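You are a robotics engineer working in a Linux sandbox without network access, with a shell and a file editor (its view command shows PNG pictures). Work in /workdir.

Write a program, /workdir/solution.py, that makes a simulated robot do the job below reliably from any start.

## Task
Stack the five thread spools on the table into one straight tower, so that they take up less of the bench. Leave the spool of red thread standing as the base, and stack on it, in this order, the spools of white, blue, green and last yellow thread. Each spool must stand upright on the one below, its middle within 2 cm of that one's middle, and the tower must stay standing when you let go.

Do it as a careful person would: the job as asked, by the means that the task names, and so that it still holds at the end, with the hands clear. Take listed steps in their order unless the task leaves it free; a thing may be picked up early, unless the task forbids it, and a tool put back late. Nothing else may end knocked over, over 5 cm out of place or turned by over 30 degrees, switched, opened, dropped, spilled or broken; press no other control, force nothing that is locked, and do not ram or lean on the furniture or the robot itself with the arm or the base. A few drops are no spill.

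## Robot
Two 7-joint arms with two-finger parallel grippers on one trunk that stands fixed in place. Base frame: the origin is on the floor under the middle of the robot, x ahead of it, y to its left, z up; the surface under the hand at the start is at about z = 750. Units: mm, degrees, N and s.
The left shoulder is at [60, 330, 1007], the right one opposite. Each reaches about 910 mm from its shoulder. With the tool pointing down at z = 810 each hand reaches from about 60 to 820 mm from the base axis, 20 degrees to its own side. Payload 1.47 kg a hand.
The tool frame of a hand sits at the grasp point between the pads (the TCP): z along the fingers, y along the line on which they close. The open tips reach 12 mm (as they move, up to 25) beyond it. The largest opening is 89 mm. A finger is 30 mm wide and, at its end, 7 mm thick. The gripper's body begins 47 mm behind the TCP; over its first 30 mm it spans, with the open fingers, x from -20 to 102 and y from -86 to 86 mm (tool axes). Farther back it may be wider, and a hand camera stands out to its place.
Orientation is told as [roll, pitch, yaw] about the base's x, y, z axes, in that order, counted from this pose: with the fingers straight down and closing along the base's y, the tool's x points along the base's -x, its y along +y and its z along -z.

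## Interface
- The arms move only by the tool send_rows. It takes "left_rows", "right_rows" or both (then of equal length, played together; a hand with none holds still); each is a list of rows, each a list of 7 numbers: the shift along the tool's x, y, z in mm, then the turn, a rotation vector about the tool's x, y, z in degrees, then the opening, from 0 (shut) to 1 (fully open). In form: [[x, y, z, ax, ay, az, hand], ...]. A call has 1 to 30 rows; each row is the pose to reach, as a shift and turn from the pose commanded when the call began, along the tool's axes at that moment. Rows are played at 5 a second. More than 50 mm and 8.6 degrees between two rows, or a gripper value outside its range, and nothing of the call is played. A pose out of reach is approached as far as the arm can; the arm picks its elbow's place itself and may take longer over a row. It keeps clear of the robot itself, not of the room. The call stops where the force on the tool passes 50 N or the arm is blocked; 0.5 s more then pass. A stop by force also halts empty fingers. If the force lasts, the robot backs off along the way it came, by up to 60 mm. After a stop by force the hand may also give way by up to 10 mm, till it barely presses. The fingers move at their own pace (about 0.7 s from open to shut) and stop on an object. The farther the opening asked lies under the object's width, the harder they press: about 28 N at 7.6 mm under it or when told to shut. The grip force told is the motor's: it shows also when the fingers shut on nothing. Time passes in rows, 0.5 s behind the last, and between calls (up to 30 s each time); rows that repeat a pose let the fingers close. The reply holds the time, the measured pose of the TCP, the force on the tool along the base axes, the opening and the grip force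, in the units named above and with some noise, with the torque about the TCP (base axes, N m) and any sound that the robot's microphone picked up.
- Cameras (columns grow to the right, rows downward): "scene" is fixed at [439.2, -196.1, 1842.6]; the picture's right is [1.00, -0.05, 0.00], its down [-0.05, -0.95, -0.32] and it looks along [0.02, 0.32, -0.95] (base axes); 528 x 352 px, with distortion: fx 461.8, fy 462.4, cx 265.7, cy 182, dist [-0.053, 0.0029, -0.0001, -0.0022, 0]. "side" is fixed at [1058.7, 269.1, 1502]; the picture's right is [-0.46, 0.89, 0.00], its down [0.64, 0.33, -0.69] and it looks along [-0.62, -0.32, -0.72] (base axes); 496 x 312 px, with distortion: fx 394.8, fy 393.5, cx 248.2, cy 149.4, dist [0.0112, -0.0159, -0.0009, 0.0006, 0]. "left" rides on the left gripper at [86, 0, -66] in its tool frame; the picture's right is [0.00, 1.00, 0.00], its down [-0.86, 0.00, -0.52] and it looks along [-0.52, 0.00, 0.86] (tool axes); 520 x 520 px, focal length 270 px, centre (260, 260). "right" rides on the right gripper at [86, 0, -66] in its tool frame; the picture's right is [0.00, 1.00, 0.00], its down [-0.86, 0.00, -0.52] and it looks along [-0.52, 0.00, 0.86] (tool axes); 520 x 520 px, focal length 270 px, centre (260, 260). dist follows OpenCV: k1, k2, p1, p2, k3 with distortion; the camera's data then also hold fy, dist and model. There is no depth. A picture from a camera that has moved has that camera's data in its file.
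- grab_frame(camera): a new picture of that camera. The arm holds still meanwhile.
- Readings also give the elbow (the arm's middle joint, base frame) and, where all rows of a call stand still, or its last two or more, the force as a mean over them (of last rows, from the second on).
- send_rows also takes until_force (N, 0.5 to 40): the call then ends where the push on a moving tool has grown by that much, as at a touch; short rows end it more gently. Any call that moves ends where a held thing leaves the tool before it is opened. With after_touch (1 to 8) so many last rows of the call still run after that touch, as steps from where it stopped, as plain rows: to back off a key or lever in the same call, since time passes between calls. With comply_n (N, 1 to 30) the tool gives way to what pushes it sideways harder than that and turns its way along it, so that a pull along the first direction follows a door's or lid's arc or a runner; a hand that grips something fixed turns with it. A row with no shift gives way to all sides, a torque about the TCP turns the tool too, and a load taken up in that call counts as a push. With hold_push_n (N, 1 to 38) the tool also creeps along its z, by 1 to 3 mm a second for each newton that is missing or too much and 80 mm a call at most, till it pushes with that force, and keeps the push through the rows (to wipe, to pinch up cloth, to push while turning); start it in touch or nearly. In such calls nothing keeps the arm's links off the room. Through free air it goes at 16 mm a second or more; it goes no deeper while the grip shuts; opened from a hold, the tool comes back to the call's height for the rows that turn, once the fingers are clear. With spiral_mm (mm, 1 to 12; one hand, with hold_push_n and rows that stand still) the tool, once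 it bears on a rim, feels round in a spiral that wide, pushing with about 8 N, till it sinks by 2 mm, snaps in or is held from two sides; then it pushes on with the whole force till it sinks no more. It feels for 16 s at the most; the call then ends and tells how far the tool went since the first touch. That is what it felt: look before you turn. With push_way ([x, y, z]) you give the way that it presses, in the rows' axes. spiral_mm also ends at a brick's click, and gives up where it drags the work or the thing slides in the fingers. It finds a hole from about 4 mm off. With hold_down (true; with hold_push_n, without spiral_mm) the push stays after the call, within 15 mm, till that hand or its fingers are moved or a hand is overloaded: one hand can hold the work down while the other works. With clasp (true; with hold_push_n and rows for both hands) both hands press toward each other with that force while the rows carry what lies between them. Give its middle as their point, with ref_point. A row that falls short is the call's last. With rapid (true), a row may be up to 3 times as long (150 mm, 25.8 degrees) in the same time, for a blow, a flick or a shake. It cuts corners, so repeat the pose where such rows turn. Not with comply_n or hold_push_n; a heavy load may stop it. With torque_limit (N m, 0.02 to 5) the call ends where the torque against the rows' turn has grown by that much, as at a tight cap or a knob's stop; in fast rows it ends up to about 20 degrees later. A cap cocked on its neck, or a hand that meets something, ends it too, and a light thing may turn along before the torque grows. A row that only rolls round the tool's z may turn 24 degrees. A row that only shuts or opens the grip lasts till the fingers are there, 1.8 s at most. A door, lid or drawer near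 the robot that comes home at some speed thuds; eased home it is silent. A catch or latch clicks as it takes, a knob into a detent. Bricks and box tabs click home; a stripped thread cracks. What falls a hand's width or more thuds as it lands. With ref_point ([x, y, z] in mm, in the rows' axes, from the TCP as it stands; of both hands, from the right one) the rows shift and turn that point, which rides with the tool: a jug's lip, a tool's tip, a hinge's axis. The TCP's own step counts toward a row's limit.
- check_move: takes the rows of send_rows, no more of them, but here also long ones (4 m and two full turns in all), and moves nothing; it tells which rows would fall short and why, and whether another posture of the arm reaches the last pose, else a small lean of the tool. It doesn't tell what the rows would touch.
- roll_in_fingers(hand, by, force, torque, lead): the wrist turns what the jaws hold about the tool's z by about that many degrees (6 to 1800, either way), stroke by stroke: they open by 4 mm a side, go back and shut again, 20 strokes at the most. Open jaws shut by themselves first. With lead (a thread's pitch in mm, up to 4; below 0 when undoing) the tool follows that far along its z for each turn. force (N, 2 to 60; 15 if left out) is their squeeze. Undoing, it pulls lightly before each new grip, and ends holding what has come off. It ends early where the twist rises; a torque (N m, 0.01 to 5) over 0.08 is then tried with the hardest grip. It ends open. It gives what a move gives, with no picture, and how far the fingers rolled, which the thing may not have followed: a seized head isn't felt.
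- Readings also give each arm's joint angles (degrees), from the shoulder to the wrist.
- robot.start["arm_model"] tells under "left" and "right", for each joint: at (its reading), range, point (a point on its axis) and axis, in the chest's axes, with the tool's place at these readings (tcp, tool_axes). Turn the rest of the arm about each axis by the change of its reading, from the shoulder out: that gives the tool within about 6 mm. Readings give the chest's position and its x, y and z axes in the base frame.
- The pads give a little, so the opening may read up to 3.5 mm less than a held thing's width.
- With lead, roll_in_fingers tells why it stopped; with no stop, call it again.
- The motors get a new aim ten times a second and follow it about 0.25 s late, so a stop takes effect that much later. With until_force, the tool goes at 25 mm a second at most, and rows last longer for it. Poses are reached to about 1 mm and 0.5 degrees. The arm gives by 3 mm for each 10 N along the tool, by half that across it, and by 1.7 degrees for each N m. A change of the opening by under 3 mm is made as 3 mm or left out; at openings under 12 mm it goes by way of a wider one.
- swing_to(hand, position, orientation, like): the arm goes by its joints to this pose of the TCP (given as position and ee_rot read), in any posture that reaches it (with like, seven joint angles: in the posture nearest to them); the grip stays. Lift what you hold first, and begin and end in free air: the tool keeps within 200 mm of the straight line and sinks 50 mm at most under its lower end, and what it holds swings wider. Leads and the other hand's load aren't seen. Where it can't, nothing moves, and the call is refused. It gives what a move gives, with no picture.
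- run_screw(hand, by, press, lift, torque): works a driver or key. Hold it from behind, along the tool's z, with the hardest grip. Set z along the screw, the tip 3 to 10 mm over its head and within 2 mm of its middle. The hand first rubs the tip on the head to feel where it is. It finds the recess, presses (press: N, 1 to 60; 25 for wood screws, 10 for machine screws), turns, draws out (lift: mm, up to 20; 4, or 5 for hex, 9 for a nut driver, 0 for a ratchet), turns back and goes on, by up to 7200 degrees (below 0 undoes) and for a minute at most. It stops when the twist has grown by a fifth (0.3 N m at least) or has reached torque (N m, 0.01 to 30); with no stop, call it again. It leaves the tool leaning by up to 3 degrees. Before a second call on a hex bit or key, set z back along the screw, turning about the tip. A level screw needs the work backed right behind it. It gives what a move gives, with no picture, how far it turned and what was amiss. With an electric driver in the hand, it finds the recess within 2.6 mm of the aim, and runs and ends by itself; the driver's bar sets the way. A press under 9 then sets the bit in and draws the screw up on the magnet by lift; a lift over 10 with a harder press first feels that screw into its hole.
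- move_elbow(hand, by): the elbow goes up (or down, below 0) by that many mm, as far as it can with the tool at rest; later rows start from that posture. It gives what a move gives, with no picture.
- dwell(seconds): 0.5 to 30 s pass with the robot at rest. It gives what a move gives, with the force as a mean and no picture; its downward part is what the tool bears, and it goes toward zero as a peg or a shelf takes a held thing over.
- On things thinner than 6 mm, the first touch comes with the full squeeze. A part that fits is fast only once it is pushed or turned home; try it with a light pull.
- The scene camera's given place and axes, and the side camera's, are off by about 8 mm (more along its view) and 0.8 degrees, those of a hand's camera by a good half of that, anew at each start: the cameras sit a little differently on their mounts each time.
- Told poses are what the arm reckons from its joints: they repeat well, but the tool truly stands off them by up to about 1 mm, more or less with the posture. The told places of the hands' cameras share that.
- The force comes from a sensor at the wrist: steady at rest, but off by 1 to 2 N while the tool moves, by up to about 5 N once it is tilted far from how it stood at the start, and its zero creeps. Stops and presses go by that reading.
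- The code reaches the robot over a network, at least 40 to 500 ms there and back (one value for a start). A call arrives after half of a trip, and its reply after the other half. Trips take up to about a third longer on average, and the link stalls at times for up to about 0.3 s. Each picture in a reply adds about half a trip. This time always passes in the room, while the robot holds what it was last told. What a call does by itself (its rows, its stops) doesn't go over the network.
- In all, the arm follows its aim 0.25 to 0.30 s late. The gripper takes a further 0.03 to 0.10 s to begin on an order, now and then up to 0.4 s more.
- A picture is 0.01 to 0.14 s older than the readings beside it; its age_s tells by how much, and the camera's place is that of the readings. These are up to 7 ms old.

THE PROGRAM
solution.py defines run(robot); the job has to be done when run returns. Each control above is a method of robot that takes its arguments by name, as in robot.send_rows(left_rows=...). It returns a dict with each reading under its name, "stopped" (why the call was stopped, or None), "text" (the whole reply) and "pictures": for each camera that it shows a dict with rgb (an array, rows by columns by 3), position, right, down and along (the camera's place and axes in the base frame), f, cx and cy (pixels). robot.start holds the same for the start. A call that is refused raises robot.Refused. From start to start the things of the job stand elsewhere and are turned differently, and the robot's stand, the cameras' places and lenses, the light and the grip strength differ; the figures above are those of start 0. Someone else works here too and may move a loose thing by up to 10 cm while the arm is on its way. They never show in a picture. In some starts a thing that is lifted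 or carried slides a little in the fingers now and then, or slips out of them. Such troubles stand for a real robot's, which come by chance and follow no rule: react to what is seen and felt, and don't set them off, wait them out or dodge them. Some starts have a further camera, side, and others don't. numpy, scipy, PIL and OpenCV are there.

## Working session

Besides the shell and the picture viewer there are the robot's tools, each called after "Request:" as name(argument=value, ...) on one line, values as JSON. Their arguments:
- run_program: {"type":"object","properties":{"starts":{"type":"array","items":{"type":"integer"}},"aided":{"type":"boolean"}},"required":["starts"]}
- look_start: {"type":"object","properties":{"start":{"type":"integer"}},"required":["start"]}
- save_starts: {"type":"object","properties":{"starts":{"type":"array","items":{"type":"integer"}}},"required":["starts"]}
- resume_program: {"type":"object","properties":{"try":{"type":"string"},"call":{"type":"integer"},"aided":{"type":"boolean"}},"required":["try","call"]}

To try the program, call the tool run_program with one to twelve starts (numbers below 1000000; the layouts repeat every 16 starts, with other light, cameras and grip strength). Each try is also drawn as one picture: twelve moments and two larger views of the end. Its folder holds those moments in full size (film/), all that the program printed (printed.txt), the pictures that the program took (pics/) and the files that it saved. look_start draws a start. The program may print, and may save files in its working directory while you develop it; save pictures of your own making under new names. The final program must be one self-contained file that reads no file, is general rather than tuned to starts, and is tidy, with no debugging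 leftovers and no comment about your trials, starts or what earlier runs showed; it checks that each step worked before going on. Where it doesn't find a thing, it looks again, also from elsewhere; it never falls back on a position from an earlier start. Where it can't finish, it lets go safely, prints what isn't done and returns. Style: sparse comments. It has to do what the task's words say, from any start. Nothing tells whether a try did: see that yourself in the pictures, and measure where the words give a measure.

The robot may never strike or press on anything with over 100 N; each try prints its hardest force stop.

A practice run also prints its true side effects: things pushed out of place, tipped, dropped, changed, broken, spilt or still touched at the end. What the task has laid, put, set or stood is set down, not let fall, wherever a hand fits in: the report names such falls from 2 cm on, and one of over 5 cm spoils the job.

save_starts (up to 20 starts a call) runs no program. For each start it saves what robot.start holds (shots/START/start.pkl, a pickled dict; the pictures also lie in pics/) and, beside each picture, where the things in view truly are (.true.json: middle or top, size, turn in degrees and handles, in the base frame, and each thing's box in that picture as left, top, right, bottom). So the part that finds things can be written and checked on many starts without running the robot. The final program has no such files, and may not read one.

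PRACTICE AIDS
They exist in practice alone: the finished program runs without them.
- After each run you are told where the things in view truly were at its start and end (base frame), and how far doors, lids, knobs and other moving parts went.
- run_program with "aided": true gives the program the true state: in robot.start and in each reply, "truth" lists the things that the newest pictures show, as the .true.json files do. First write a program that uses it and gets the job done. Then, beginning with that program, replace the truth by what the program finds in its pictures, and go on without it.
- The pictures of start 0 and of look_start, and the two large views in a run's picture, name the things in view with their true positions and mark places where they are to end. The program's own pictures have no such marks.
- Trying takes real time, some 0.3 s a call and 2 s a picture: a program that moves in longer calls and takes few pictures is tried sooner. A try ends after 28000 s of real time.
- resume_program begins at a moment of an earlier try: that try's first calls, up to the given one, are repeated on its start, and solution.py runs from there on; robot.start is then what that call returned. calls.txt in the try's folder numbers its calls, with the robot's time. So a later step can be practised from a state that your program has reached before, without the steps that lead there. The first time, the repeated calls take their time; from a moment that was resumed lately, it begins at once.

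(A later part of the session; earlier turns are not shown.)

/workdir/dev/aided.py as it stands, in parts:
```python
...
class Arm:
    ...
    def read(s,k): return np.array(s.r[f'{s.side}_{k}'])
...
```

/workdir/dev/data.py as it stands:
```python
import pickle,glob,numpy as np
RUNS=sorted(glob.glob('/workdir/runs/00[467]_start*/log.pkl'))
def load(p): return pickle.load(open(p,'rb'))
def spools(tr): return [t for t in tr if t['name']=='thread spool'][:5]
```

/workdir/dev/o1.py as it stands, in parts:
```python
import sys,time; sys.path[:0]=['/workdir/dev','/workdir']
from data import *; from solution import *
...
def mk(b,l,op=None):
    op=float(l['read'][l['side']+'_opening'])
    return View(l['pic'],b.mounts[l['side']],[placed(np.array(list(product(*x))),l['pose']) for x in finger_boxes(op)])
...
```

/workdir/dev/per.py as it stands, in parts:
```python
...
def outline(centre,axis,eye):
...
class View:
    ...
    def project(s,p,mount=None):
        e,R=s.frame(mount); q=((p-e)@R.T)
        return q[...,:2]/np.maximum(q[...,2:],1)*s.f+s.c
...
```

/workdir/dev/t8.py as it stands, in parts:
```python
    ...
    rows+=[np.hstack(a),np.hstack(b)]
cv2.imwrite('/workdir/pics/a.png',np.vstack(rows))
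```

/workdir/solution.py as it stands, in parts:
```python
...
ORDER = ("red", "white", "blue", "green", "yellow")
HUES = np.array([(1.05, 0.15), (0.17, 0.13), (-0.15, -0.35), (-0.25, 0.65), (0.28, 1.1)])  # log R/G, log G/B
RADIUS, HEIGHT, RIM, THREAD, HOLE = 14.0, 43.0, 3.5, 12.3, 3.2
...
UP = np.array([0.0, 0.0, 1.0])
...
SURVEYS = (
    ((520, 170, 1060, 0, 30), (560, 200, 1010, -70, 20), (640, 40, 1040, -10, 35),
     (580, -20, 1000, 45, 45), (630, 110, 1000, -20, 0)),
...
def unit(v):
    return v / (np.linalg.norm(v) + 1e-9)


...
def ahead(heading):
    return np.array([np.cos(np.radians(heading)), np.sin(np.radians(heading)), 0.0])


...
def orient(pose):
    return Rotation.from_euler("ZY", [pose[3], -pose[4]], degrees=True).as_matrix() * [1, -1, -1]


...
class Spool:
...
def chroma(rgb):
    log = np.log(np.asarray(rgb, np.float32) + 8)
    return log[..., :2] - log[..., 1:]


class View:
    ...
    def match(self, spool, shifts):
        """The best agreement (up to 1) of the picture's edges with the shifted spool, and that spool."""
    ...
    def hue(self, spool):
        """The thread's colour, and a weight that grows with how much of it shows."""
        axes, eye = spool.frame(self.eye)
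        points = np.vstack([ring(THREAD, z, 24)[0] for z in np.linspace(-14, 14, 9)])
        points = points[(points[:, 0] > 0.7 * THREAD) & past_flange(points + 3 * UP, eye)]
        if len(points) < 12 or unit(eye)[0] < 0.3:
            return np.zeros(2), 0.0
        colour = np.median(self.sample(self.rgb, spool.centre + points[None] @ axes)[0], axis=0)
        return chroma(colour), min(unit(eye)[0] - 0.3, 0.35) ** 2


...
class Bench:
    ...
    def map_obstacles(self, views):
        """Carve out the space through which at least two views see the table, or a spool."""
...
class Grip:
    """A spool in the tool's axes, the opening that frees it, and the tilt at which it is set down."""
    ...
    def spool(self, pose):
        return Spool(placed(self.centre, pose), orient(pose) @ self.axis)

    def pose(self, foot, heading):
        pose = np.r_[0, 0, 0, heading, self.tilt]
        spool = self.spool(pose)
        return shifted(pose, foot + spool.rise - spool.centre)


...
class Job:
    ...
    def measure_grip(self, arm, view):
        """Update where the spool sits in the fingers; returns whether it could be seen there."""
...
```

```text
   green  left  #0 merit 22 [585.   30.  784.  -29.7  20. ] -> [806.1 226.1 913.   22.1  20. ] carry 824  0.1s
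   yellow left  #0 merit 22 [ 711.8 -132.7  784.   -35.4   30. ] -> [806.1 226.1 956.    7.1  30. ] carry 824  0.1s
5 True 5.1 0.5 [('red', 5, 1.4), ('green', 7, 0.8), ('blue', 7, 0.9), ('yellow', 7, 1.3), ('white', 7, 0.3)]
   white  left  #0 merit 25 [817.2  89.2 784.  -17.6  20. ] -> [561.4 212.9 827.  -13.1  20. ] carry 864  0.1s
   blue   right #0 merit 28 [727.2 -37.1 784.   23.7  10. ] -> [561.4 212.9 870.   47.3  10. ] carry 864  0.2s
   green  left  #0 merit 30 [657.6  75.5 784.  -23.1   0. ] -> [561.4 212.9 913.  -13.1   0. ] carry 964  0.3s
   yellow right #0 merit 25 [ 804.4 -110.8  784.    16.4   20. ] -> [561.4 212.9 956.   47.3  20. ] carry 824  0.1s
6 False 5.3 0.5 [('blue', 5, 1.0), ('red', 6, 1.2), ('green', 7, 1.1), ('yellow', 7, 1.4), ('white', 6, 1.4)]
   white  right #0 merit 20 [ 718.2 -233.9  784.     8.3   40. ] -> [692.1 216.2 827.   40.8  40. ] carry 824  0.1s
   blue   left  #0 merit 18 [706.1 312.  784.  -61.6  40. ] -> [692.1 216.2 870.  -10.2  40. ] carry 824  0.4s
   green  left  #0 merit 30 [576.   77.1 784.  -26.1   0. ] -> [692.1 216.2 913.  -10.2   0. ] carry 824  0.2s
   yellow left  #0 merit 22 [800.2  23.1 784.  -22.5  30. ] -> [692.1 216.2 956.  -10.2  30. ] carry 1004  0.3s
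7 True 4.9 0.5 [('yellow', 8, 0.8), ('blue', 4, 1.1), ('green', 5, 1.0), ('red', 5, 1.0), ('white', 5, 1.0)]
   NO MOVES
8 False 6.2 0.6 [('green', 7, 0.5), ('yellow', 8, 0.9), ('white', 6, 0.8), ('red', 6, 1.2), ('blue', 7, 1.1)]
   white  left  #0 merit 25 [ 539.7 -155.5  784.   -45.3   20. ] -> [ 634.9 -174.8  827.   -41.3   20. ] carry 824  0.3s
   blue   left  #0 merit 8 [801.1 -78.3 784.  -58.9  48. ] -> [ 634.9 -174.8  870.   -41.3   48. ] carry 904  0.6s
   green  left  #0 merit 23 [616.2  21.5 784.   31.   20. ] -> [ 634.9 -174.8  913.   -41.3   20. ] carry 824  0.3s
   yellow left  #0 merit 22 [585.4 -35.2 784.  -34.8  30. ] -> [ 634.9 -174.8  956.   -41.3   30. ] carry 824  0.2s
9 True 7.1 0.7 [('green', 6, 1.6), ('blue', 5, 1.7), ('yellow', 8, 1.0), ('red', 6, 1.6), ('white', 7, 0.8)]
   white  right #0 merit 30 [ 727.7 -106.4  784.    18.5    0. ] -> [ 595.3 -116.8  827.    21.7    0. ] carry 864  0.2s
   blue   left  #0 merit 25 [676.8 194.5 784.  -72.4  10. ] -> [ 595.3 -116.8  870.   -39.9   10. ] carry 864  0.2s
   green  left  #0 merit 28 [674.8 138.6 784.  -17.3  10. ] -> [ 595.3 -116.8  913.   -39.9   10. ] carry 824  0.2s
   yellow left  #0 merit 28 [694.7  13.3 784.  -26.5  10. ] -> [ 595.3 -116.8  956.   -39.9   10. ] carry 824  0.1s
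10 True 7.2 0.6 [('yellow', 4, 1.0), ('green', 8, 1.2), ('red', 7, 1.2), ('blue', 7, 1.0), ('white', 7, 0.6)]
   white  left  #0 merit 17 [830.5 169.6 784.  -41.8  30. ] -> [ 608.9 -113.7  827.   -38.9   30. ] carry 864  0.5s
   blue   left  #0 merit 25 [806.1 103.6 784.  -16.9  20. ] -> [ 608.9 -113.7  870.   -38.9   20. ] carry 824  0.2s
   green  right #0 merit 30 [607.6   6.9 784.   31.6   0. ] -> [ 608.9 -113.7  913.    21.5    0. ] carry 964  0.3s
   yellow left  #0 merit 28 [641.  194.  784.  -13.2  10. ] -> [ 608.9 -113.7  956.   -38.9   10. ] carry 824  0.1s
11 True 7.1 0.7 [('green', 7, 1.0), ('red', 6, 1.1), ('blue', 7, 1.1), ('white', 7, 0.9), ('yellow', 7, 1.2)]
   white  left  #0 merit 28 [ 616.5 -126.7  784.   -39.4   10. ] -> [690.3 102.1 827.  -19.9  10. ] carry 824  0.4s
   blue   left  #0 merit 15 [764.1 -39.6 784.  -27.7  20. ] -> [690.3 102.1 870.  -19.9  20. ] carry 904  0.8s
   green  left  #0 merit 29 [586.4 169.2 784.   -2.    0. ] -> [690.3 102.1 913.  -19.9   0. ] carry 824  0.3s
   yellow right #0 merit 21 [727.9  22.4 784.   42.8  30. ] -> [690.3 102.1 956.   34.4  30. ] carry 824  0.1s
12 True 7.4 0.7 [('blue', 5, 1.0), ('yellow', 8, 0.3), ('red', 5, 0.7), ('green', 7, 0.6), ('white', 6, 0.1)]
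   white  left  #0 merit 24 [ 652.9 -171.   784.   -40.2   20. ] -> [686.3 195.6 827.  -27.1  20. ] carry 864  0.4s
   blue   left  #0 merit 24 [683.2 256.9 784.  -66.7  10. ] -> [686.3 195.6 870.  -27.1  10. ] carry 824  0.2s
   green  left  #0 merit 27 [737.9 130.6 784.  -16.4   0. ] -> [686.3 195.6 913.  -12.1   0. ] carry 964  0.2s
   yellow left  #0 merit 30 [569.9 -37.7 784.  -35.8   0. ] -> [686.3 195.6 956.  -12.1   0. ] carry 824  0.2s
13 True 6.5 0.6 [('green', 4, 2.2), ('blue', 7, 1.8), ('red', 7, 1.6), ('white', 6, 2.4), ('yellow', 6, 1.3)]
   white  right #0 merit 25 [648.3  40.7 784.   32.2  20. ] -> [ 814.7 -162.6  827.    12.5   20. ] carry 824  0.2s
   blue   right #0 merit 25 [764.1  18.5 784.   26.3  20. ] -> [ 814.7 -162.6  870.    12.5   20. ] carry 824  0.1s
   green  right #0 merit 18 [623.6 315.3 784.   48.9  48. ] -> [ 814.7 -162.6  913.    12.5   48. ] carry 824  0.2s
   yellow right #0 merit 14 [ 769.9 -228.2  784.     8.2   10. ] -> [640.   -0.  784.   29.6  10. ] carry 864 ASIDE 0.5s
   yellow right #0 merit 22 [640.    0.  784.   29.6  30. ] -> [ 814.7 -162.6  956.    12.5   30. ] carry 824  0.2s
14 True 6.9 0.7 [('green', 7, 0.6), ('white', 6, 0.6), ('blue', 7, 0.4), ('yellow', 7, 0.5), ('red', 6, 1.0)]
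   white  left  #0 merit 22 [ 644.6 -166.   784.   -40.3   30. ] -> [805.1   3.4 827.  -23.7  30. ] carry 824  0.2s
   blue   left  #0 merit 22 [751.6  73.9 784.  -20.3  30. ] -> [805.1   3.4 870.  -23.7  30. ] carry 824  0.1s
   green  left  #0 merit 22 [591.8 181.4 784.  -15.6  30. ] -> [805.1   3.4 913.  -23.7  30. ] carry 824  0.1s
   yellow left  #0 merit 20 [ 741.9 -142.5  784.   -34.7   40. ] -> [805.1   3.4 956.  -23.7  40. ] carry 824  0.1s
15 True 7.0 0.7 [('green', 6, 2.1), ('blue', 7, 0.8), ('red', 7, 1.4), ('white', 6, 0.6), ('yellow', 4, 1.1)]
   white  right #0 merit 22 [ 718.2 -185.6  784.    12.4   30. ] -> [795.   40.  827.   26.7  30. ] carry 864  0.2s
   blue   left  #0 merit 22 [716.7 -67.7 784.  -31.2  30. ] -> [795.   40.  870.  -21.5  30. ] carry 824  0.1s
   green  left  #0 merit 22 [522.6 101.  784.  -26.3  30. ] -> [795.   40.  913.  -21.5  30. ] carry 824  0.2s
   yellow left  #0 merit 22 [ 572.7 -234.8  784.   -47.8   30. ] -> [795.   40.  956.  -21.5  30. ] carry 824  0.1s
real	2m5.227s
user	2m3.906s
sys	0m1.456s
```

```bash
cd /workdir; cat > dev/o2.py <<'E'
import sys,time; sys.path[:0]=['/workdir/dev','/workdir']
from o1 import *
np.set_printoptions(precision=2,suppress=True,linewidth=200)
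seen=set(); ims=[]; H={n:[] for n in ORDER}
for p in RUNS:
    k=int(p.split('start')[1].split('/')[0])
    if k in seen: continue
    seen.add(k)
    L=load(p)['log']; b=Bench(); V=[mk(b,l) for l in L if l['tag']=='survey']
    ok=b.read(V,{}); b.map_obstacles(V)
    for n,s in b.spools.items(): H[n].append([*np.average([h for h,_ in s.hues],0,[w+1e-6 for _,w in s.hues]),sum(w for _,w in s.hues)*10])
    h=(b.space<=0).sum(2)*5.
    im=cv2.applyColorMap((h/220*255).astype(np.uint8)[::-1,::-1].copy(),cv2.COLORMAP_TURBO); im=cv2.resize(im,None,fx=2,fy=2,interpolation=0)
    for n,s in b.spools.items(): cv2.circle(im,(int((595-s.centre[1])/2.5+1),int((1145-s.centre[0])/2.5+1)),6,(255,255,255))
    cv2.putText(im,str(k),(5,370),0,.7,(255,255,255),2); ims.append(im)
cv2.imwrite('/workdir/pics/a.png',np.vstack([np.hstack(ims[k:k+4]) for k in range(0,16,4)]))
for n in ORDER: print(n); print(np.array(H[n]).T)
E
time python3 dev/o2.py
```

```text
red
[[0.87 1.38 1.29 0.93 1.13 1.37 0.9  1.22 1.28 1.28 1.3  1.1  1.23 1.1  1.03 1.17]
 [0.16 0.33 0.31 0.12 0.11 0.32 0.14 0.22 0.18 0.43 0.4  0.11 0.2  0.14 0.14 0.14]
 [0.58 0.67 1.11 1.68 4.13 2.04 2.3  2.63 2.03 0.93 0.98 1.25 1.22 5.58 3.1  3.46]]
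white
[[0.08 0.12 0.11 0.06 0.   0.03 0.1  0.12 0.19 0.05 0.01 0.07 0.05 0.19 0.08 0.18]
 [0.05 0.17 0.08 0.08 0.01 0.02 0.12 0.05 0.21 0.09 0.01 0.05 0.04 0.16 0.12 0.14]
 [0.92 0.55 0.93 1.93 6.94 4.27 3.34 3.38 2.02 1.89 5.87 1.21 2.01 0.55 1.91 1.86]]
blue
[[-0.23 -0.25 -0.03 -0.19 -0.2  -0.17 -0.31 -0.07 -0.42 -0.14 -0.29 -0.33 -0.22 -0.32 -0.26 -0.25]
 [-0.36 -0.4  -0.36 -0.28 -0.41 -0.45 -0.47 -0.47 -0.47 -0.35 -0.42 -0.49 -0.43 -0.43 -0.42 -0.46]
 [ 2.86  1.08  0.84  3.18  1.    1.29  3.91  1.51  3.88  1.28  3.88  2.44  2.61  2.62  2.11  1.18]]
green
[[-0.17 -0.53 -0.42 -0.38 -0.46 -0.14 -0.17 -0.25 -0.02 -0.36 -0.24 -0.17 -0.46 -0.27 -0.15 -0.14]
 [ 0.54  0.62  0.57  0.61  0.56  0.68  0.78  0.66  0.32  0.82  0.75  0.61  0.57  0.85  0.84  0.78]
 [ 2.29  3.83  2.52  0.96  5.21  0.73  0.58  1.39  0.61  1.61  0.45  2.33  2.37  2.8   2.51  0.89]]
yellow
[[0.3  0.08 0.29 0.18 0.22 0.18 0.05 0.32 0.22 0.27 0.47 0.13 0.35 0.13 0.15 0.42]
 [0.94 0.93 1.57 0.88 1.23 1.21 0.7  1.03 1.22 1.2  1.53 0.79 1.41 1.15 1.08 1.52]
 [0.88 2.55 1.54 0.8  2.03 4.12 3.39 0.68 0.6  1.2  0.96 1.56 0.81 4.44 2.73 1.74]]
real	2m9.061s
user	2m7.287s
sys	0m2.052s
```

View /workdir/pics/a.png

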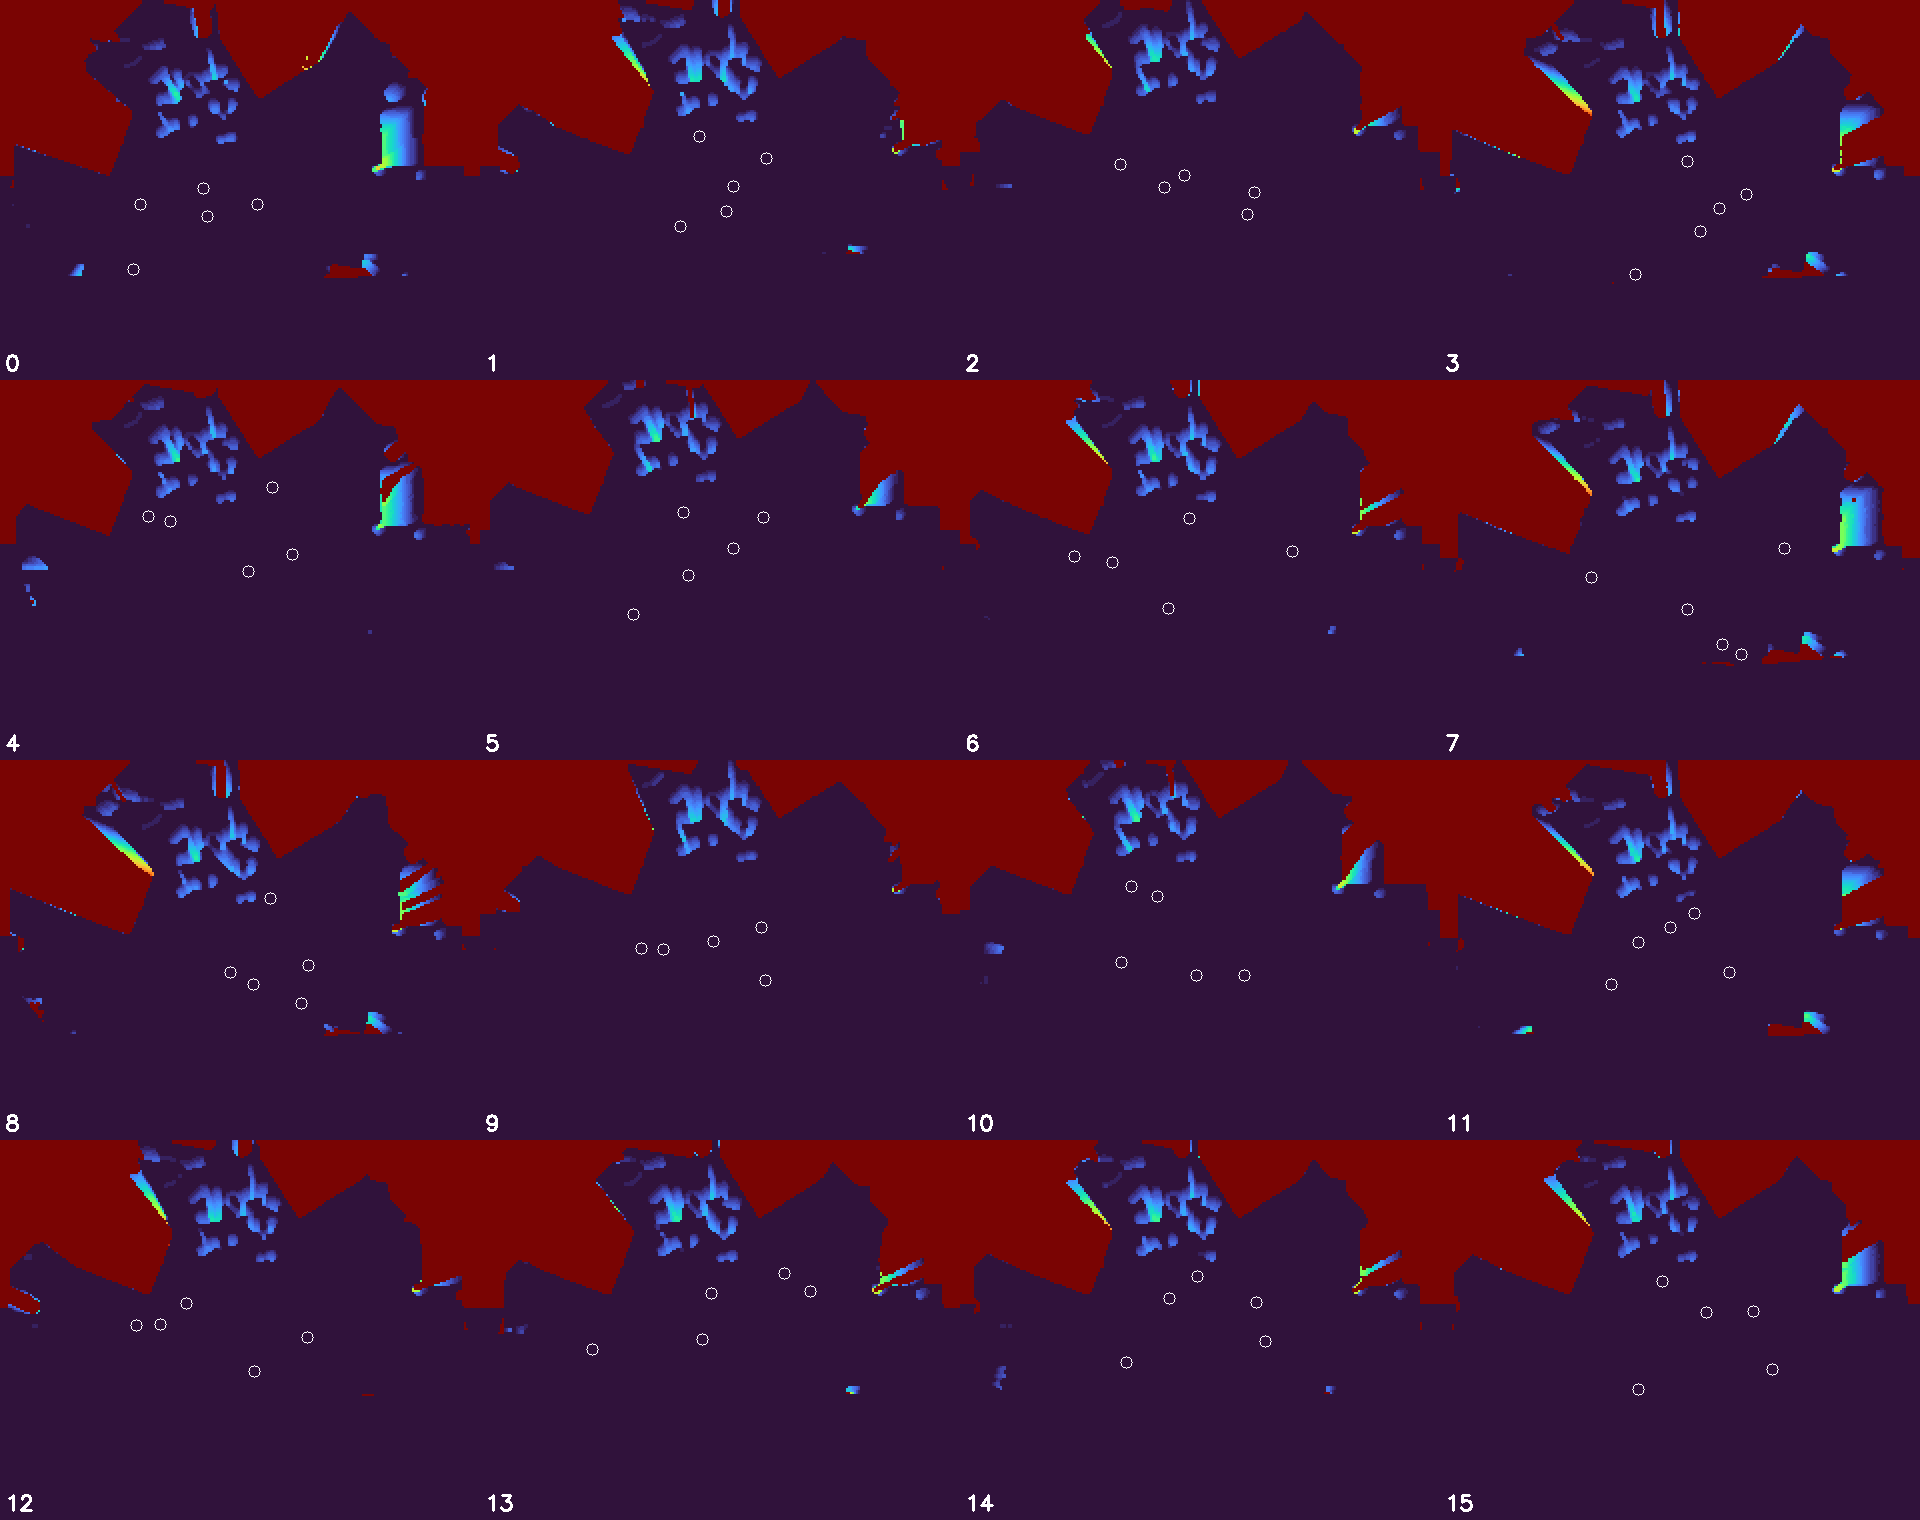

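```bash
cd /workdir; python3 - <<'E'
import numpy as np
np.set_printoptions(precision=2,suppress=True,linewidth=200)
D=np.load('dev/col.npy'); D=D[D[:,4]>.45]
L=np.log(D[:,1:4]+8)
for k,k2 in((0,0),(.15,0),(.2,0),(.25,0),(.2,.05),(.25,.1)):
    F=np.c_[L[:,0]-L[:,1]+k*(L[:,1]-4),L[:,1]-L[:,2]+k2*(L[:,1]-4)]
    M=np.array([F[D[:,0]==j].mean(0) for j in range(5)]); S=np.array([F[D[:,0]==j].std(0) for j in range(5)])
    e=[(np.linalg.norm((F[:,None]-M)*[1,w],axis=2).argmin(1)!=D[:,0]).sum() for w in(1,.7,.5)]
    print(k,k2,e,len(D),M.ravel(),S.ravel())
E
```

```text
0 0 [np.int64(32), np.int64(41), np.int64(50)] 481 [ 0.18  0.14  1.11  0.17 -0.1  -0.32 -0.22  0.65  0.35  1.17] [0.14 0.11 0.17 0.09 0.2  0.14 0.18 0.18 0.17 0.32]
0.15 0 [np.int64(21), np.int64(20), np.int64(18)] 481 [ 0.29  0.14  1.09  0.17 -0.1  -0.32 -0.22  0.65  0.43  1.17] [0.08 0.11 0.13 0.09 0.15 0.14 0.14 0.18 0.11 0.32]
0.2 0 [np.int64(21), np.int64(19), np.int64(17)] 481 [ 0.33  0.14  1.09  0.17 -0.1  -0.32 -0.22  0.65  0.46  1.17] [0.07 0.11 0.13 0.09 0.14 0.14 0.14 0.18 0.1  0.32]
0.25 0 [np.int64(19), np.int64(16), np.int64(14)] 481 [ 0.37  0.14  1.08  0.17 -0.1  -0.32 -0.22  0.65  0.49  1.17] [0.08 0.11 0.14 0.09 0.13 0.14 0.14 0.18 0.09 0.32]
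0.2 0.05 [np.int64(20), np.int64(18), np.int64(17)] 481 [ 0.33  0.18  1.09  0.17 -0.1  -0.32 -0.22  0.65  0.46  1.2 ] [0.07 0.09 0.13 0.06 0.14 0.12 0.14 0.17 0.1  0.31]
0.25 0.1 [np.int64(20), np.int64(16), np.int64(15)] 481 [ 0.37  0.22  1.08  0.16 -0.1  -0.32 -0.22  0.65  0.49  1.23] [0.08 0.07 0.14 0.05 0.13 0.11 0.14 0.16 0.09 0.31]
```

```bash
cd /workdir; python3 - <<'E'
s=open('solution.py').read()
s=s.replace('''HUES = np.array([(1.05, 0.15), (0.17, 0.13), (-0.15, -0.35), (-0.25, 0.65), (0.28, 1.1)])  # log R/G, log G/B''','''HUES = np.array([(1.1, 0.16), (0.37, 0.22), (-0.13, -0.35), (-0.22, 0.65), (0.49, 1.15))  # log R/G, log G/B'''.replace('1.15))','1.15)])'))
s=s.replace('''        return chroma(colour), min(unit(eye)[0] - 0.3, 0.35) ** 2''','''        shade = np.log((colour[1] + 8) / 55) * np.array([0.25, 0.1])  # shaded thread is lit by the reddish table
        return chroma(colour) + shade, min(unit(eye)[0] - 0.3, 0.35) ** 2''')
s=s.replace('''    ((520, 170, 1060, 0, 30), (560, 200, 1010, -70, 20),''','''    ((450, 200, 1050, 0, 35), (560, 200, 1010, -70, 20),''')
open('solution.py','w').write(s)
E
cat > dev/o3.py <<'E'
import sys,time; sys.path[:0]=['/workdir/dev','/workdir']
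from o1 import *
np.set_printoptions(precision=1,suppress=True,linewidth=200)
M=pickle.load(open('/workdir/dev/mounts.pkl','rb'))
class A: pass
R=[]
for (p,side),m in M.items():
    b=Bench(); b.mounts[side][:]=m
    for i,l in enumerate(load(p)['log']):
        if l['side']!=side or l['tag'] not in('lifted','preplace','above','touch'): continue
        if l['read'][side+'_opening']<20: continue
        a=A(); a.pose=l['pose'].copy(); ax=orient(a.pose); a.grip=Grip(-12.5*UP@ax,UP@ax,44,a.pose[4])
        v=mk(b,l); t0=time.time(); ok=Job.measure_grip(None,a,v); dt=time.time()-t0
        T=spools(l['truth']); t=min(T,key=lambda t:np.linalg.norm(np.array(t['centre'])-a.pose[:3]+12.5*UP))
        s=a.grip.spool(a.pose); e=(s.centre-t['centre']-.3*UP); sc=v.match(s,np.zeros((1,3)))[0]
        e=np.r_[e@ahead(a.pose[3]),e@ahead(a.pose[3]+90),e[2]]
        R.append((*e,a.grip.tilt-a.pose[4],sc,dt))
        if not ok or np.abs(e).max()>2.2 or abs(R[-1][3])>3 or np.linalg.norm(s.centre-a.pose[:3])>17: print(p.split('/')[-2],i,l['tag'],'tilt',a.pose[4],ok,e,'dtilt',round(R[-1][3],1),'true',t['tilt'],round(sc,2),s.centre-a.pose[:3])
R=np.array(R); np.set_printoptions(precision=2); print(len(R)); print(np.percentile(R,[0,5,50,95,100],axis=0))
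E
time python3 dev/o3.py
```

```text
004_start0 13 preplace tilt 10.0 True [-2.9 -0.3 -1.6] dtilt 2.0 true 0 0.65 [ -2.1   1.  -13.9]
004_start0 14 above tilt 10.0 True [2.8 0.  1.3] dtilt -2.0 true 0 0.7 [  2.5  -1.2 -11. ]
004_start0 31 preplace tilt 10.0 True [-4.  -0.4 -2.7] dtilt 2.0 true 0 0.65 [ -3.    1.4 -15.2]
004_start0 39 lifted tilt 0.0 True [-3.8  0.  -2.5] dtilt 2.0 true 0 0.47 [ -3.7  -0.6 -14.2]
004_start0 40 preplace tilt 0.0 True [-2.8 -0.9 -1.7] dtilt 3.0 true 0 0.64 [ -3.2   1.5 -13.8]
004_start0 41 above tilt 0.0 True [-17.8  -0.  -26.2] dtilt -27.0 true 0 0.66 [-16.2   7.4 -39.2]
004_start1 13 preplace tilt 10.0 True [-3.3  0.7 -3.4] dtilt 2.0 true 0 0.57 [ -2.9   1.3 -14.7]
004_start1 14 above tilt 10.0 True [2.8 0.  1.3] dtilt -3.0 true 0 0.64 [  2.5  -1.1 -11. ]
004_start1 23 above tilt 10.0 True [-3.6 -0.  -2.9] dtilt 2.0 true 0 0.65 [ -3.3   1.5 -14.8]
004_start1 39 lifted tilt 10.0 True [-3.  -1.2 -2.1] dtilt 2.0 true 0 0.64 [ -3.5  -1.1 -14.8]
004_start1 40 preplace tilt 10.0 True [-3.9 -1.4 -3.7] dtilt 2.0 true 1 0.59 [ -3.3  -2.7 -15.8]
004_start1 41 above tilt 10.0 True [ 2.6 -0.6  0.7] dtilt -3.0 true 1 0.66 [  1.4   1.2 -11.4]
004_start3 18 lifted tilt 20.0 True [ 1.2 -0.8  2.3] dtilt 2.0 true 0 0.56 [  0.4  -0.4 -10.4]
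004_start3 30 touch tilt 20.0 True [-7.4 -0.   3.4] dtilt 23.0 true 1 0.73 [-6.6  3.4 -9.5]
004_start3 37 preplace tilt 20.0 True [ 1.4 -1.1  3.3] dtilt 2.0 true 1 0.63 [ 1.9 -0.9 -9.2]
004_start3 47 above tilt 30.0 True [-1.4 -0.5 -2.6] dtilt 0.0 true 0 0.7 [ -0.4   0.2 -15.7]
006_start4 23 above tilt 30.0 True [ 2.1 -0.6  2.4] dtilt -2.0 true 1 0.47 [  1.1   0.8 -10.3]
006_start4 24 touch tilt 30.0 True [2.5 0.  2. ] dtilt -5.0 true 1 0.66 [ 2.   1.5 -9.8]
006_start4 30 lifted tilt 20.0 True [-0.5 -0.   0. ] dtilt 4.0 true 0 0.6 [ -0.4   0.2 -12.7]
006_start4 31 preplace tilt 20.0 False [-0.2 -0.7 -0.8] dtilt 0.0 true 0 0.3 [  0.    0.  -12.5]
006_start4 32 above tilt 20.0 True [ 2.4 -0.2  3.3] dtilt 2.0 true 0 0.46 [ 3.1  2.3 -8.4]
006_start4 13 preplace tilt 48.0 True [ 1.1 -1.   2.4] dtilt -3.0 true 0 0.75 [  1.    0.8 -10.3]
006_start4 14 above tilt 48.0 True [-2.2 -0.8  3.4] dtilt 6.0 true 0 0.68 [-1.3 -1.  -9.3]
006_start7 23 above tilt 10.0 True [ 3.  -0.   3.2] dtilt -2.0 true 0 0.6 [ 1.9 -2.4 -9.5]
006_start7 31 preplace tilt 40.0 True [-2.7 -0.1 -0.7] dtilt 4.0 true 1 0.81 [ -1.    1.2 -13.4]
006_start7 33 touch tilt 40.0 True [-3.2 -0.8 -1. ] dtilt 10.0 true 1 0.61 [ -1.6   2.  -13.2]
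006_start7 41 above tilt 10.0 True [  5.8  -0.8 -34.6] dtilt 1.0 true 0 0.51 [  4.1  -4.9 -47.3]
006_start7 13 preplace tilt 10.0 True [-2.8 -0.7 -2. ] dtilt 2.0 true 1 0.61 [ -2.5  -2.  -14.7]
006_start7 14 above tilt 10.0 True [3.  0.8 1.3] dtilt -3.0 true 1 0.66 [  1.9   1.5 -11.4]
007_start10 52 above tilt 10.0 True [-3.5  0.  -2.7] dtilt 2.0 true 0 0.66 [ -2.8   2.2 -15.4]
007_start10 23 lifted tilt 0.0 True [-5.   0.  -3.3] dtilt 2.0 true 0 0.61 [ -2.1  -4.5 -16. ]
007_start10 24 preplace tilt 0.0 True [-4.4  0.9 -2.3] dtilt 3.0 true 0 0.53 [ -4.   -1.6 -15. ]
007_start10 25 above tilt 0.0 True [-4.6  1.3 -2. ] dtilt 4.0 true 0 0.51 [ -3.7  -1.5 -13.8]
007_start10 26 touch tilt 0.0 True [-4.6  1.3 -2.2] dtilt 3.0 true 0 0.55 [ -3.7  -1.5 -15.2]
007_start10 41 lifted tilt 0.0 True [-8.   0.9 -5.8] dtilt 2.0 true 0 0.55 [ -7.2  -4.5 -17.5]
007_start10 42 preplace tilt 0.0 True [-4.2  0.6 -2.3] dtilt 2.0 true 0 0.62 [ -4.7  -1.8 -15. ]
007_start11 39 lifted tilt 0.0 False [0.  0.  0.2] dtilt 0.0 true 0 0.41 [  0.    0.  -12.5]
007_start11 23 lifted tilt 20.0 True [-2.1 -0.4 -2.3] dtilt -12.0 true 15 0.77 [ -6.9  -2.  -48. ]
007_start11 33 touch tilt 20.0 True [0.5 0.  1.6] dtilt 5.0 true 0 0.66 [  0.4   0.3 -11.4]
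007_start12 14 above tilt 20.0 True [0.2 0.  0.4] dtilt 5.0 true 1 0.65 [  0.1  -0.1 -11.3]
007_start12 21 lifted tilt 10.0 True [-2.3  1.3 -2.4] dtilt 0.0 true 0 0.47 [ -0.7   1.7 -15.1]
007_start12 23 above tilt 10.0 True [4.  1.  2.2] dtilt -2.0 true 0 0.69 [  4.1  -0.9 -10.5]
007_start12 41 above tilt 0.0 True [-3.3  0.  -2.8] dtilt 3.0 true 0 0.59 [ -3.2   0.7 -14.5]
007_start12 42 touch tilt 0.0 True [3.5 1.  1.3] dtilt 0.0 true 0 0.61 [  3.7  -0.8 -11.8]
007_start13 12 lifted tilt 20.0 True [-2.2 -0.8 -1.8] dtilt 2.0 true 1 0.55 [ -1.4  -0.9 -13.5]
007_start13 15 touch tilt 20.0 True [-0.  -1.  -2.4] dtilt -2.0 true 1 0.6 [  0.2   0.  -14.6]
007_start13 21 lifted tilt 20.0 True [-0.8 -0.9 -0.7] dtilt 5.0 true 0 0.59 [ -0.3  -0.1 -12.4]
007_start13 32 above tilt 48.0 True [ 1.3  0.  -1.7] dtilt -4.0 true 0 0.77 [  1.3   0.3 -14.4]
007_start13 33 touch tilt 48.0 True [ 1.3 -1.  -1.3] dtilt -4.0 true 0 0.75 [  1.5   0.3 -14.5]
007_start14 24 touch tilt 30.0 True [-7.7  0.  -2.8] dtilt 17.0 true 0 0.71 [ -7.    3.1 -15.7]
007_start14 30 lifted tilt 40.0 True [-2.5 -0.  -0.6] dtilt 5.0 true 1 0.71 [ -2.4   0.7 -12.3]
007_start14 31 preplace tilt 40.0 True [-1.6  0.4 -1.4] dtilt 4.0 true 1 0.67 [ -1.3   0.6 -13.1]
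007_start14 32 above tilt 40.0 True [-1.4  0.4 -3.1] dtilt 3.0 true 1 0.72 [ -2.1   0.9 -14.8]
007_start14 40 preplace tilt 40.0 True [-1.1  0.5  1.1] dtilt 4.0 true 0 0.73 [ -0.8   0.4 -10.6]
007_start14 41 above tilt 40.0 True [-1.2  0.   0.3] dtilt 4.0 true 0 0.68 [ -1.1   0.5 -11.4]
007_start15 33 preplace tilt 30.0 False [ 0.2 -1.9 -0.8] dtilt 0.0 true 0 0.32 [  0.    0.  -12.5]
007_start15 43 above tilt 30.0 True [ 3.5 -1.9 12. ] dtilt 2.0 true 0 0.47 [ 2.5 -1.  -0.7]
007_start15 15 touch tilt 30.0 True [2.5 0.  1.4] dtilt -5.0 true 0 0.67 [  2.3   1.1 -10.4]
007_start15 25 above tilt 40.0 True [ 1.1 -0.5  2.3] dtilt 0.0 true 0 0.76 [  0.2   0.1 -10.4]
007_start5 13 preplace tilt 20.0 True [0.3 0.4 0.6] dtilt 4.0 true 0 0.57 [ -0.6   0.1 -12.1]
007_start5 32 above tilt 0.0 True [-3.   0.  -0.6] dtilt 4.0 true 1 0.55 [ -2.9   0.7 -13.2]
007_start5 33 touch tilt 0.0 True [-4.2  1.  -1.9] dtilt 3.0 true 1 0.57 [ -3.9   0.9 -14.5]
007_start5 22 preplace tilt 10.0 True [-0.  -0.   2.6] dtilt 5.0 true 1 0.59 [  0.4   0.4 -10.1]
007_start5 23 above tilt 10.0 True [ 2.8 -0.   0.4] dtilt -4.0 true 1 0.6 [  1.9   2.  -12.3]
007_start5 39 lifted tilt 20.0 True [ 1.7 -0.   4.1] dtilt 5.0 true 0 0.68 [ 1.6  0.5 -7.6]
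007_start5 40 preplace tilt 20.0 True [-1.5 -0.1 -2.2] dtilt 0.0 true 1 0.66 [ -1.6  -1.7 -14.9]
007_start5 42 touch tilt 20.0 True [-0.8 -0.1 -0. ] dtilt 5.0 true 0 0.65 [ -1.5  -1.6 -13.8]
007_start8 12 lifted tilt 0.0 True [-1.   0.   1.4] dtilt 5.0 true 0 0.62 [ -0.9  -0.3 -11.2]
007_start8 14 above tilt 0.0 True [ 4.  -0.   1.9] dtilt -2.0 true 0 0.64 [  3.9   1.  -10.8]
007_start8 15 touch tilt 0.0 True [ 2.3 -0.  -0.2] dtilt -2.0 true 0 0.66 [  2.2   0.6 -13. ]
007_start8 32 lifted tilt 0.0 True [-2.5  0.8 -1.8] dtilt 2.0 true 0 0.52 [ -2.5  -1.6 -13.5]
007_start8 33 preplace tilt 0.0 True [-1.1  0.6  0.9] dtilt 5.0 true 0 0.67 [ -1.4  -0.4 -11.8]
007_start8 34 above tilt 0.0 True [3.5 1.  1.4] dtilt -2.0 true 0 0.57 [  3.1   0.8 -11.2]
007_start8 41 lifted tilt 0.0 True [-2.6  0.5 -2. ] dtilt 2.0 true 0 0.63 [ -1.5  -0.9 -40.8]
007_start8 42 preplace tilt 0.0 True [-2.3  1.  -2. ] dtilt 2.0 true 0 0.69 [ -1.7  -0.4 -40.8]
007_start8 43 above tilt 0.0 True [3.3 0.3 1.6] dtilt -3.0 true 0 0.68 [  4.1   1.1 -36.5]
007_start8 44 touch tilt 0.0 True [ 1.   0.3 -0.4] dtilt -2.0 true 0 0.71 [  1.9   0.5 -39.5]
217
[[-17.75  -1.9  -34.57 -27.     0.3    0.01]
 [ -3.89  -1.08  -2.71  -3.     0.5    0.01]
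 [ -0.    -0.    -0.18   0.     0.65   0.17]
 [  2.76   0.97   2.28   5.     0.75   0.21]
 [  5.76   1.31  11.98  23.     0.81   0.23]]
real	0m37.576s
user	0m36.209s
sys	0m3.625s
```

```bash
cd /workdir; cat > dev/o4.py <<'E'
import sys,time; sys.path[:0]=['/workdir/dev','/workdir']
from o1 import *
M=pickle.load(open('/workdir/dev/mounts.pkl','rb'))
ims=[];ims2=[]
for r,i in(('004_start0',41),('007_start10',41),('006_start4',31),('007_start15',33),('007_start12',23),('007_start14',24),('007_start8',42),('007_start11',23)):
    p=f'/workdir/runs/{r}/log.pkl'; l=load(p)['log'][i]; side=l['side']; b=Bench(); b.mounts[side][:]=M[p,side]
    v=mk(b,l); T=spools(l['truth']); t=min(T,key=lambda t:np.linalg.norm(np.array(t['centre'])-l['pose'][:3]+12.5*UP))
    s=Spool(np.array(t['centre'])+.3*UP); pts,_=s.outline(v.eye); uv=v.project(pts)
    g=((v.rgb/255.)**.55*255).astype(np.uint8)[240:420,190:330,::-1]; g=cv2.resize(g,None,fx=3.3,fy=3.3,interpolation=cv2.INTER_CUBIC)
    for u in uv: cv2.circle(g,tuple(((u-[190,240]+.5)*3.3).astype(int)),2,(0,255,0),-1)
    ims.append(g)
cv2.imwrite('/workdir/pics/a.png',np.vstack([np.hstack(ims[:4]),np.hstack(ims[4:])]))
E
python3 dev/o4.py
```

```text
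(no output)
```

View /workdir/pics/a.png

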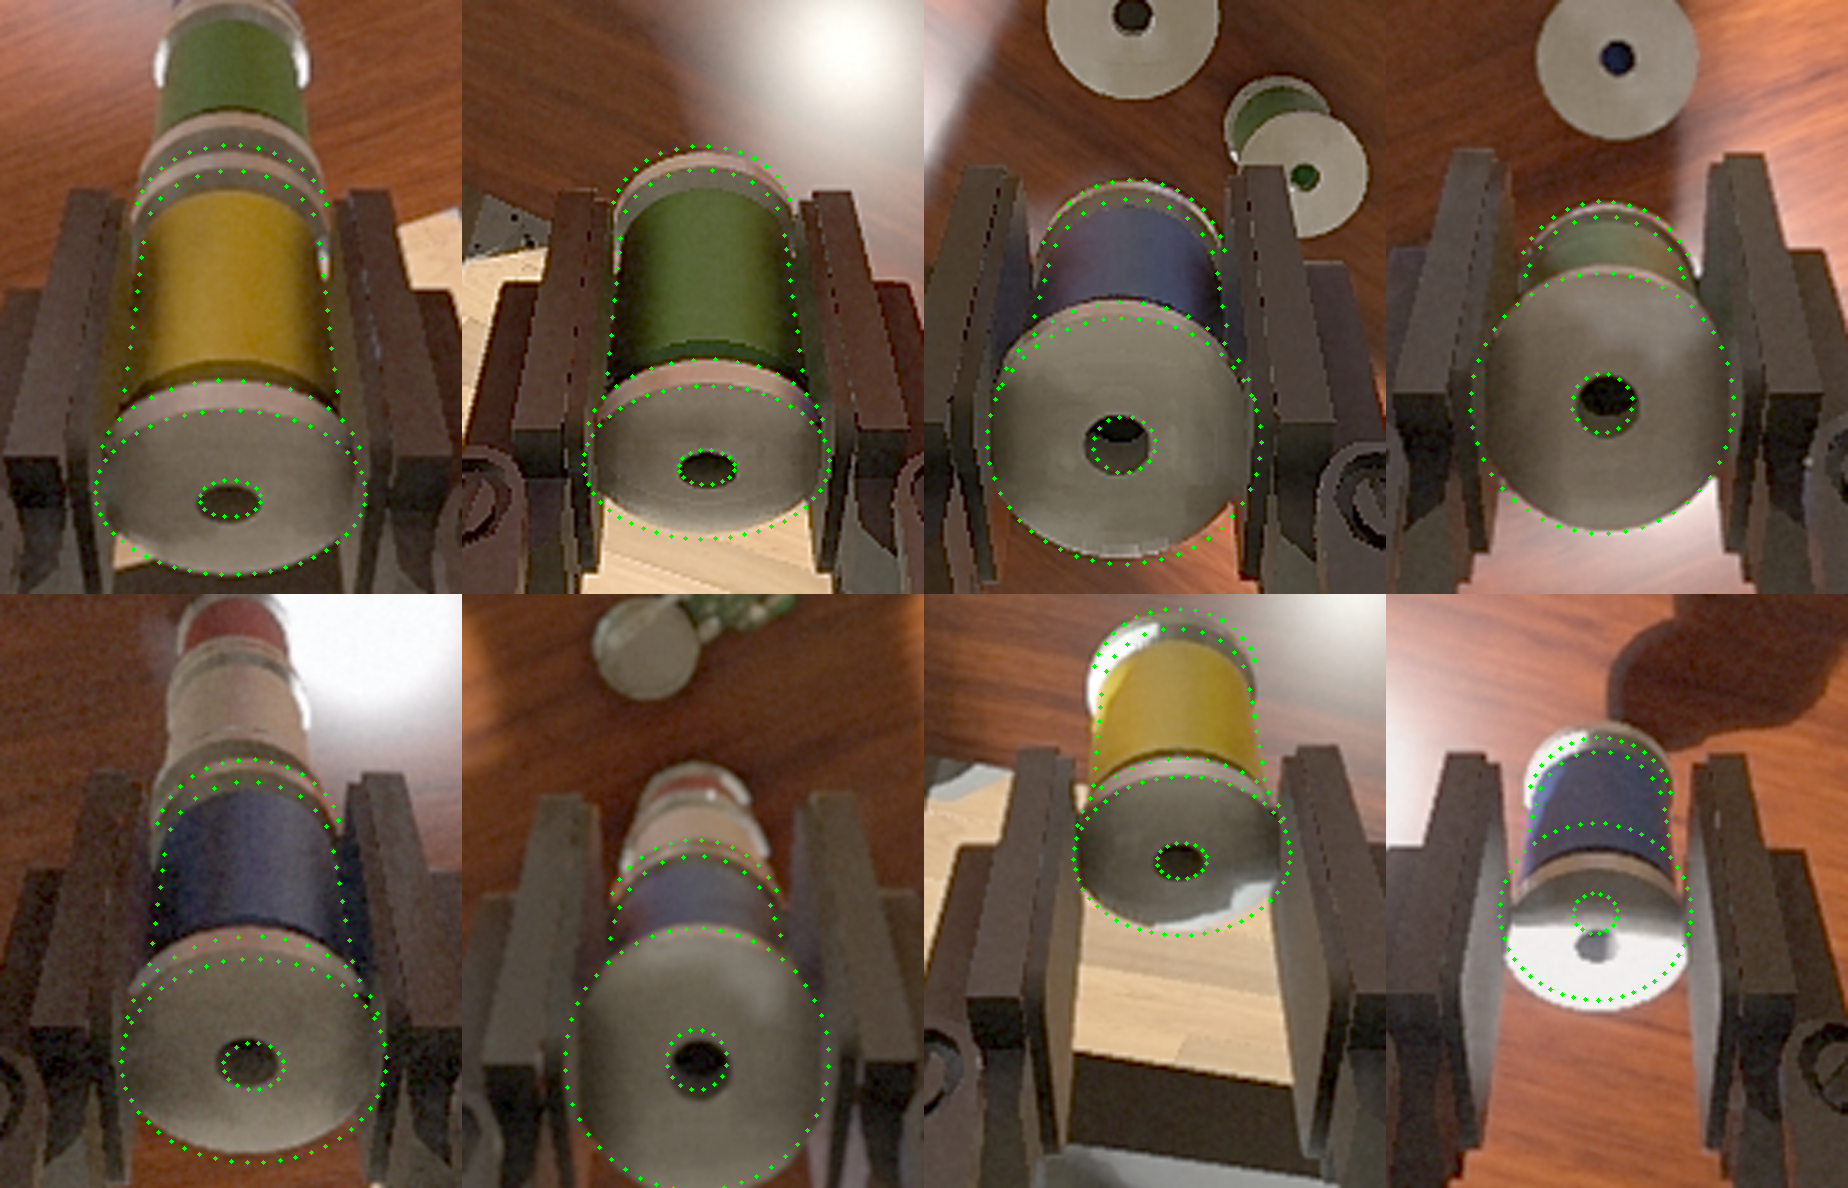

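```bash
cd /workdir; python3 - <<'E'
import sys; sys.path.insert(0,'dev')
from data import *
import cv2
def crop(r,i,x,y,w):
    im=load(f'runs/{r}/log.pkl')['log'][i]['pic']['rgb']; g=((im/255.)**.6*255).astype(np.uint8)[y-w:y+w,x-w:x+w,::-1]
    return cv2.resize(g,(600,600),interpolation=cv2.INTER_CUBIC)
cv2.imwrite('pics/a.png',np.hstack([crop('006_start9',29,268,218,55),crop('006_start5',45,270,190,35),crop('007_start10',39,450,420,70)]))
E
```

```text
(no output)
```

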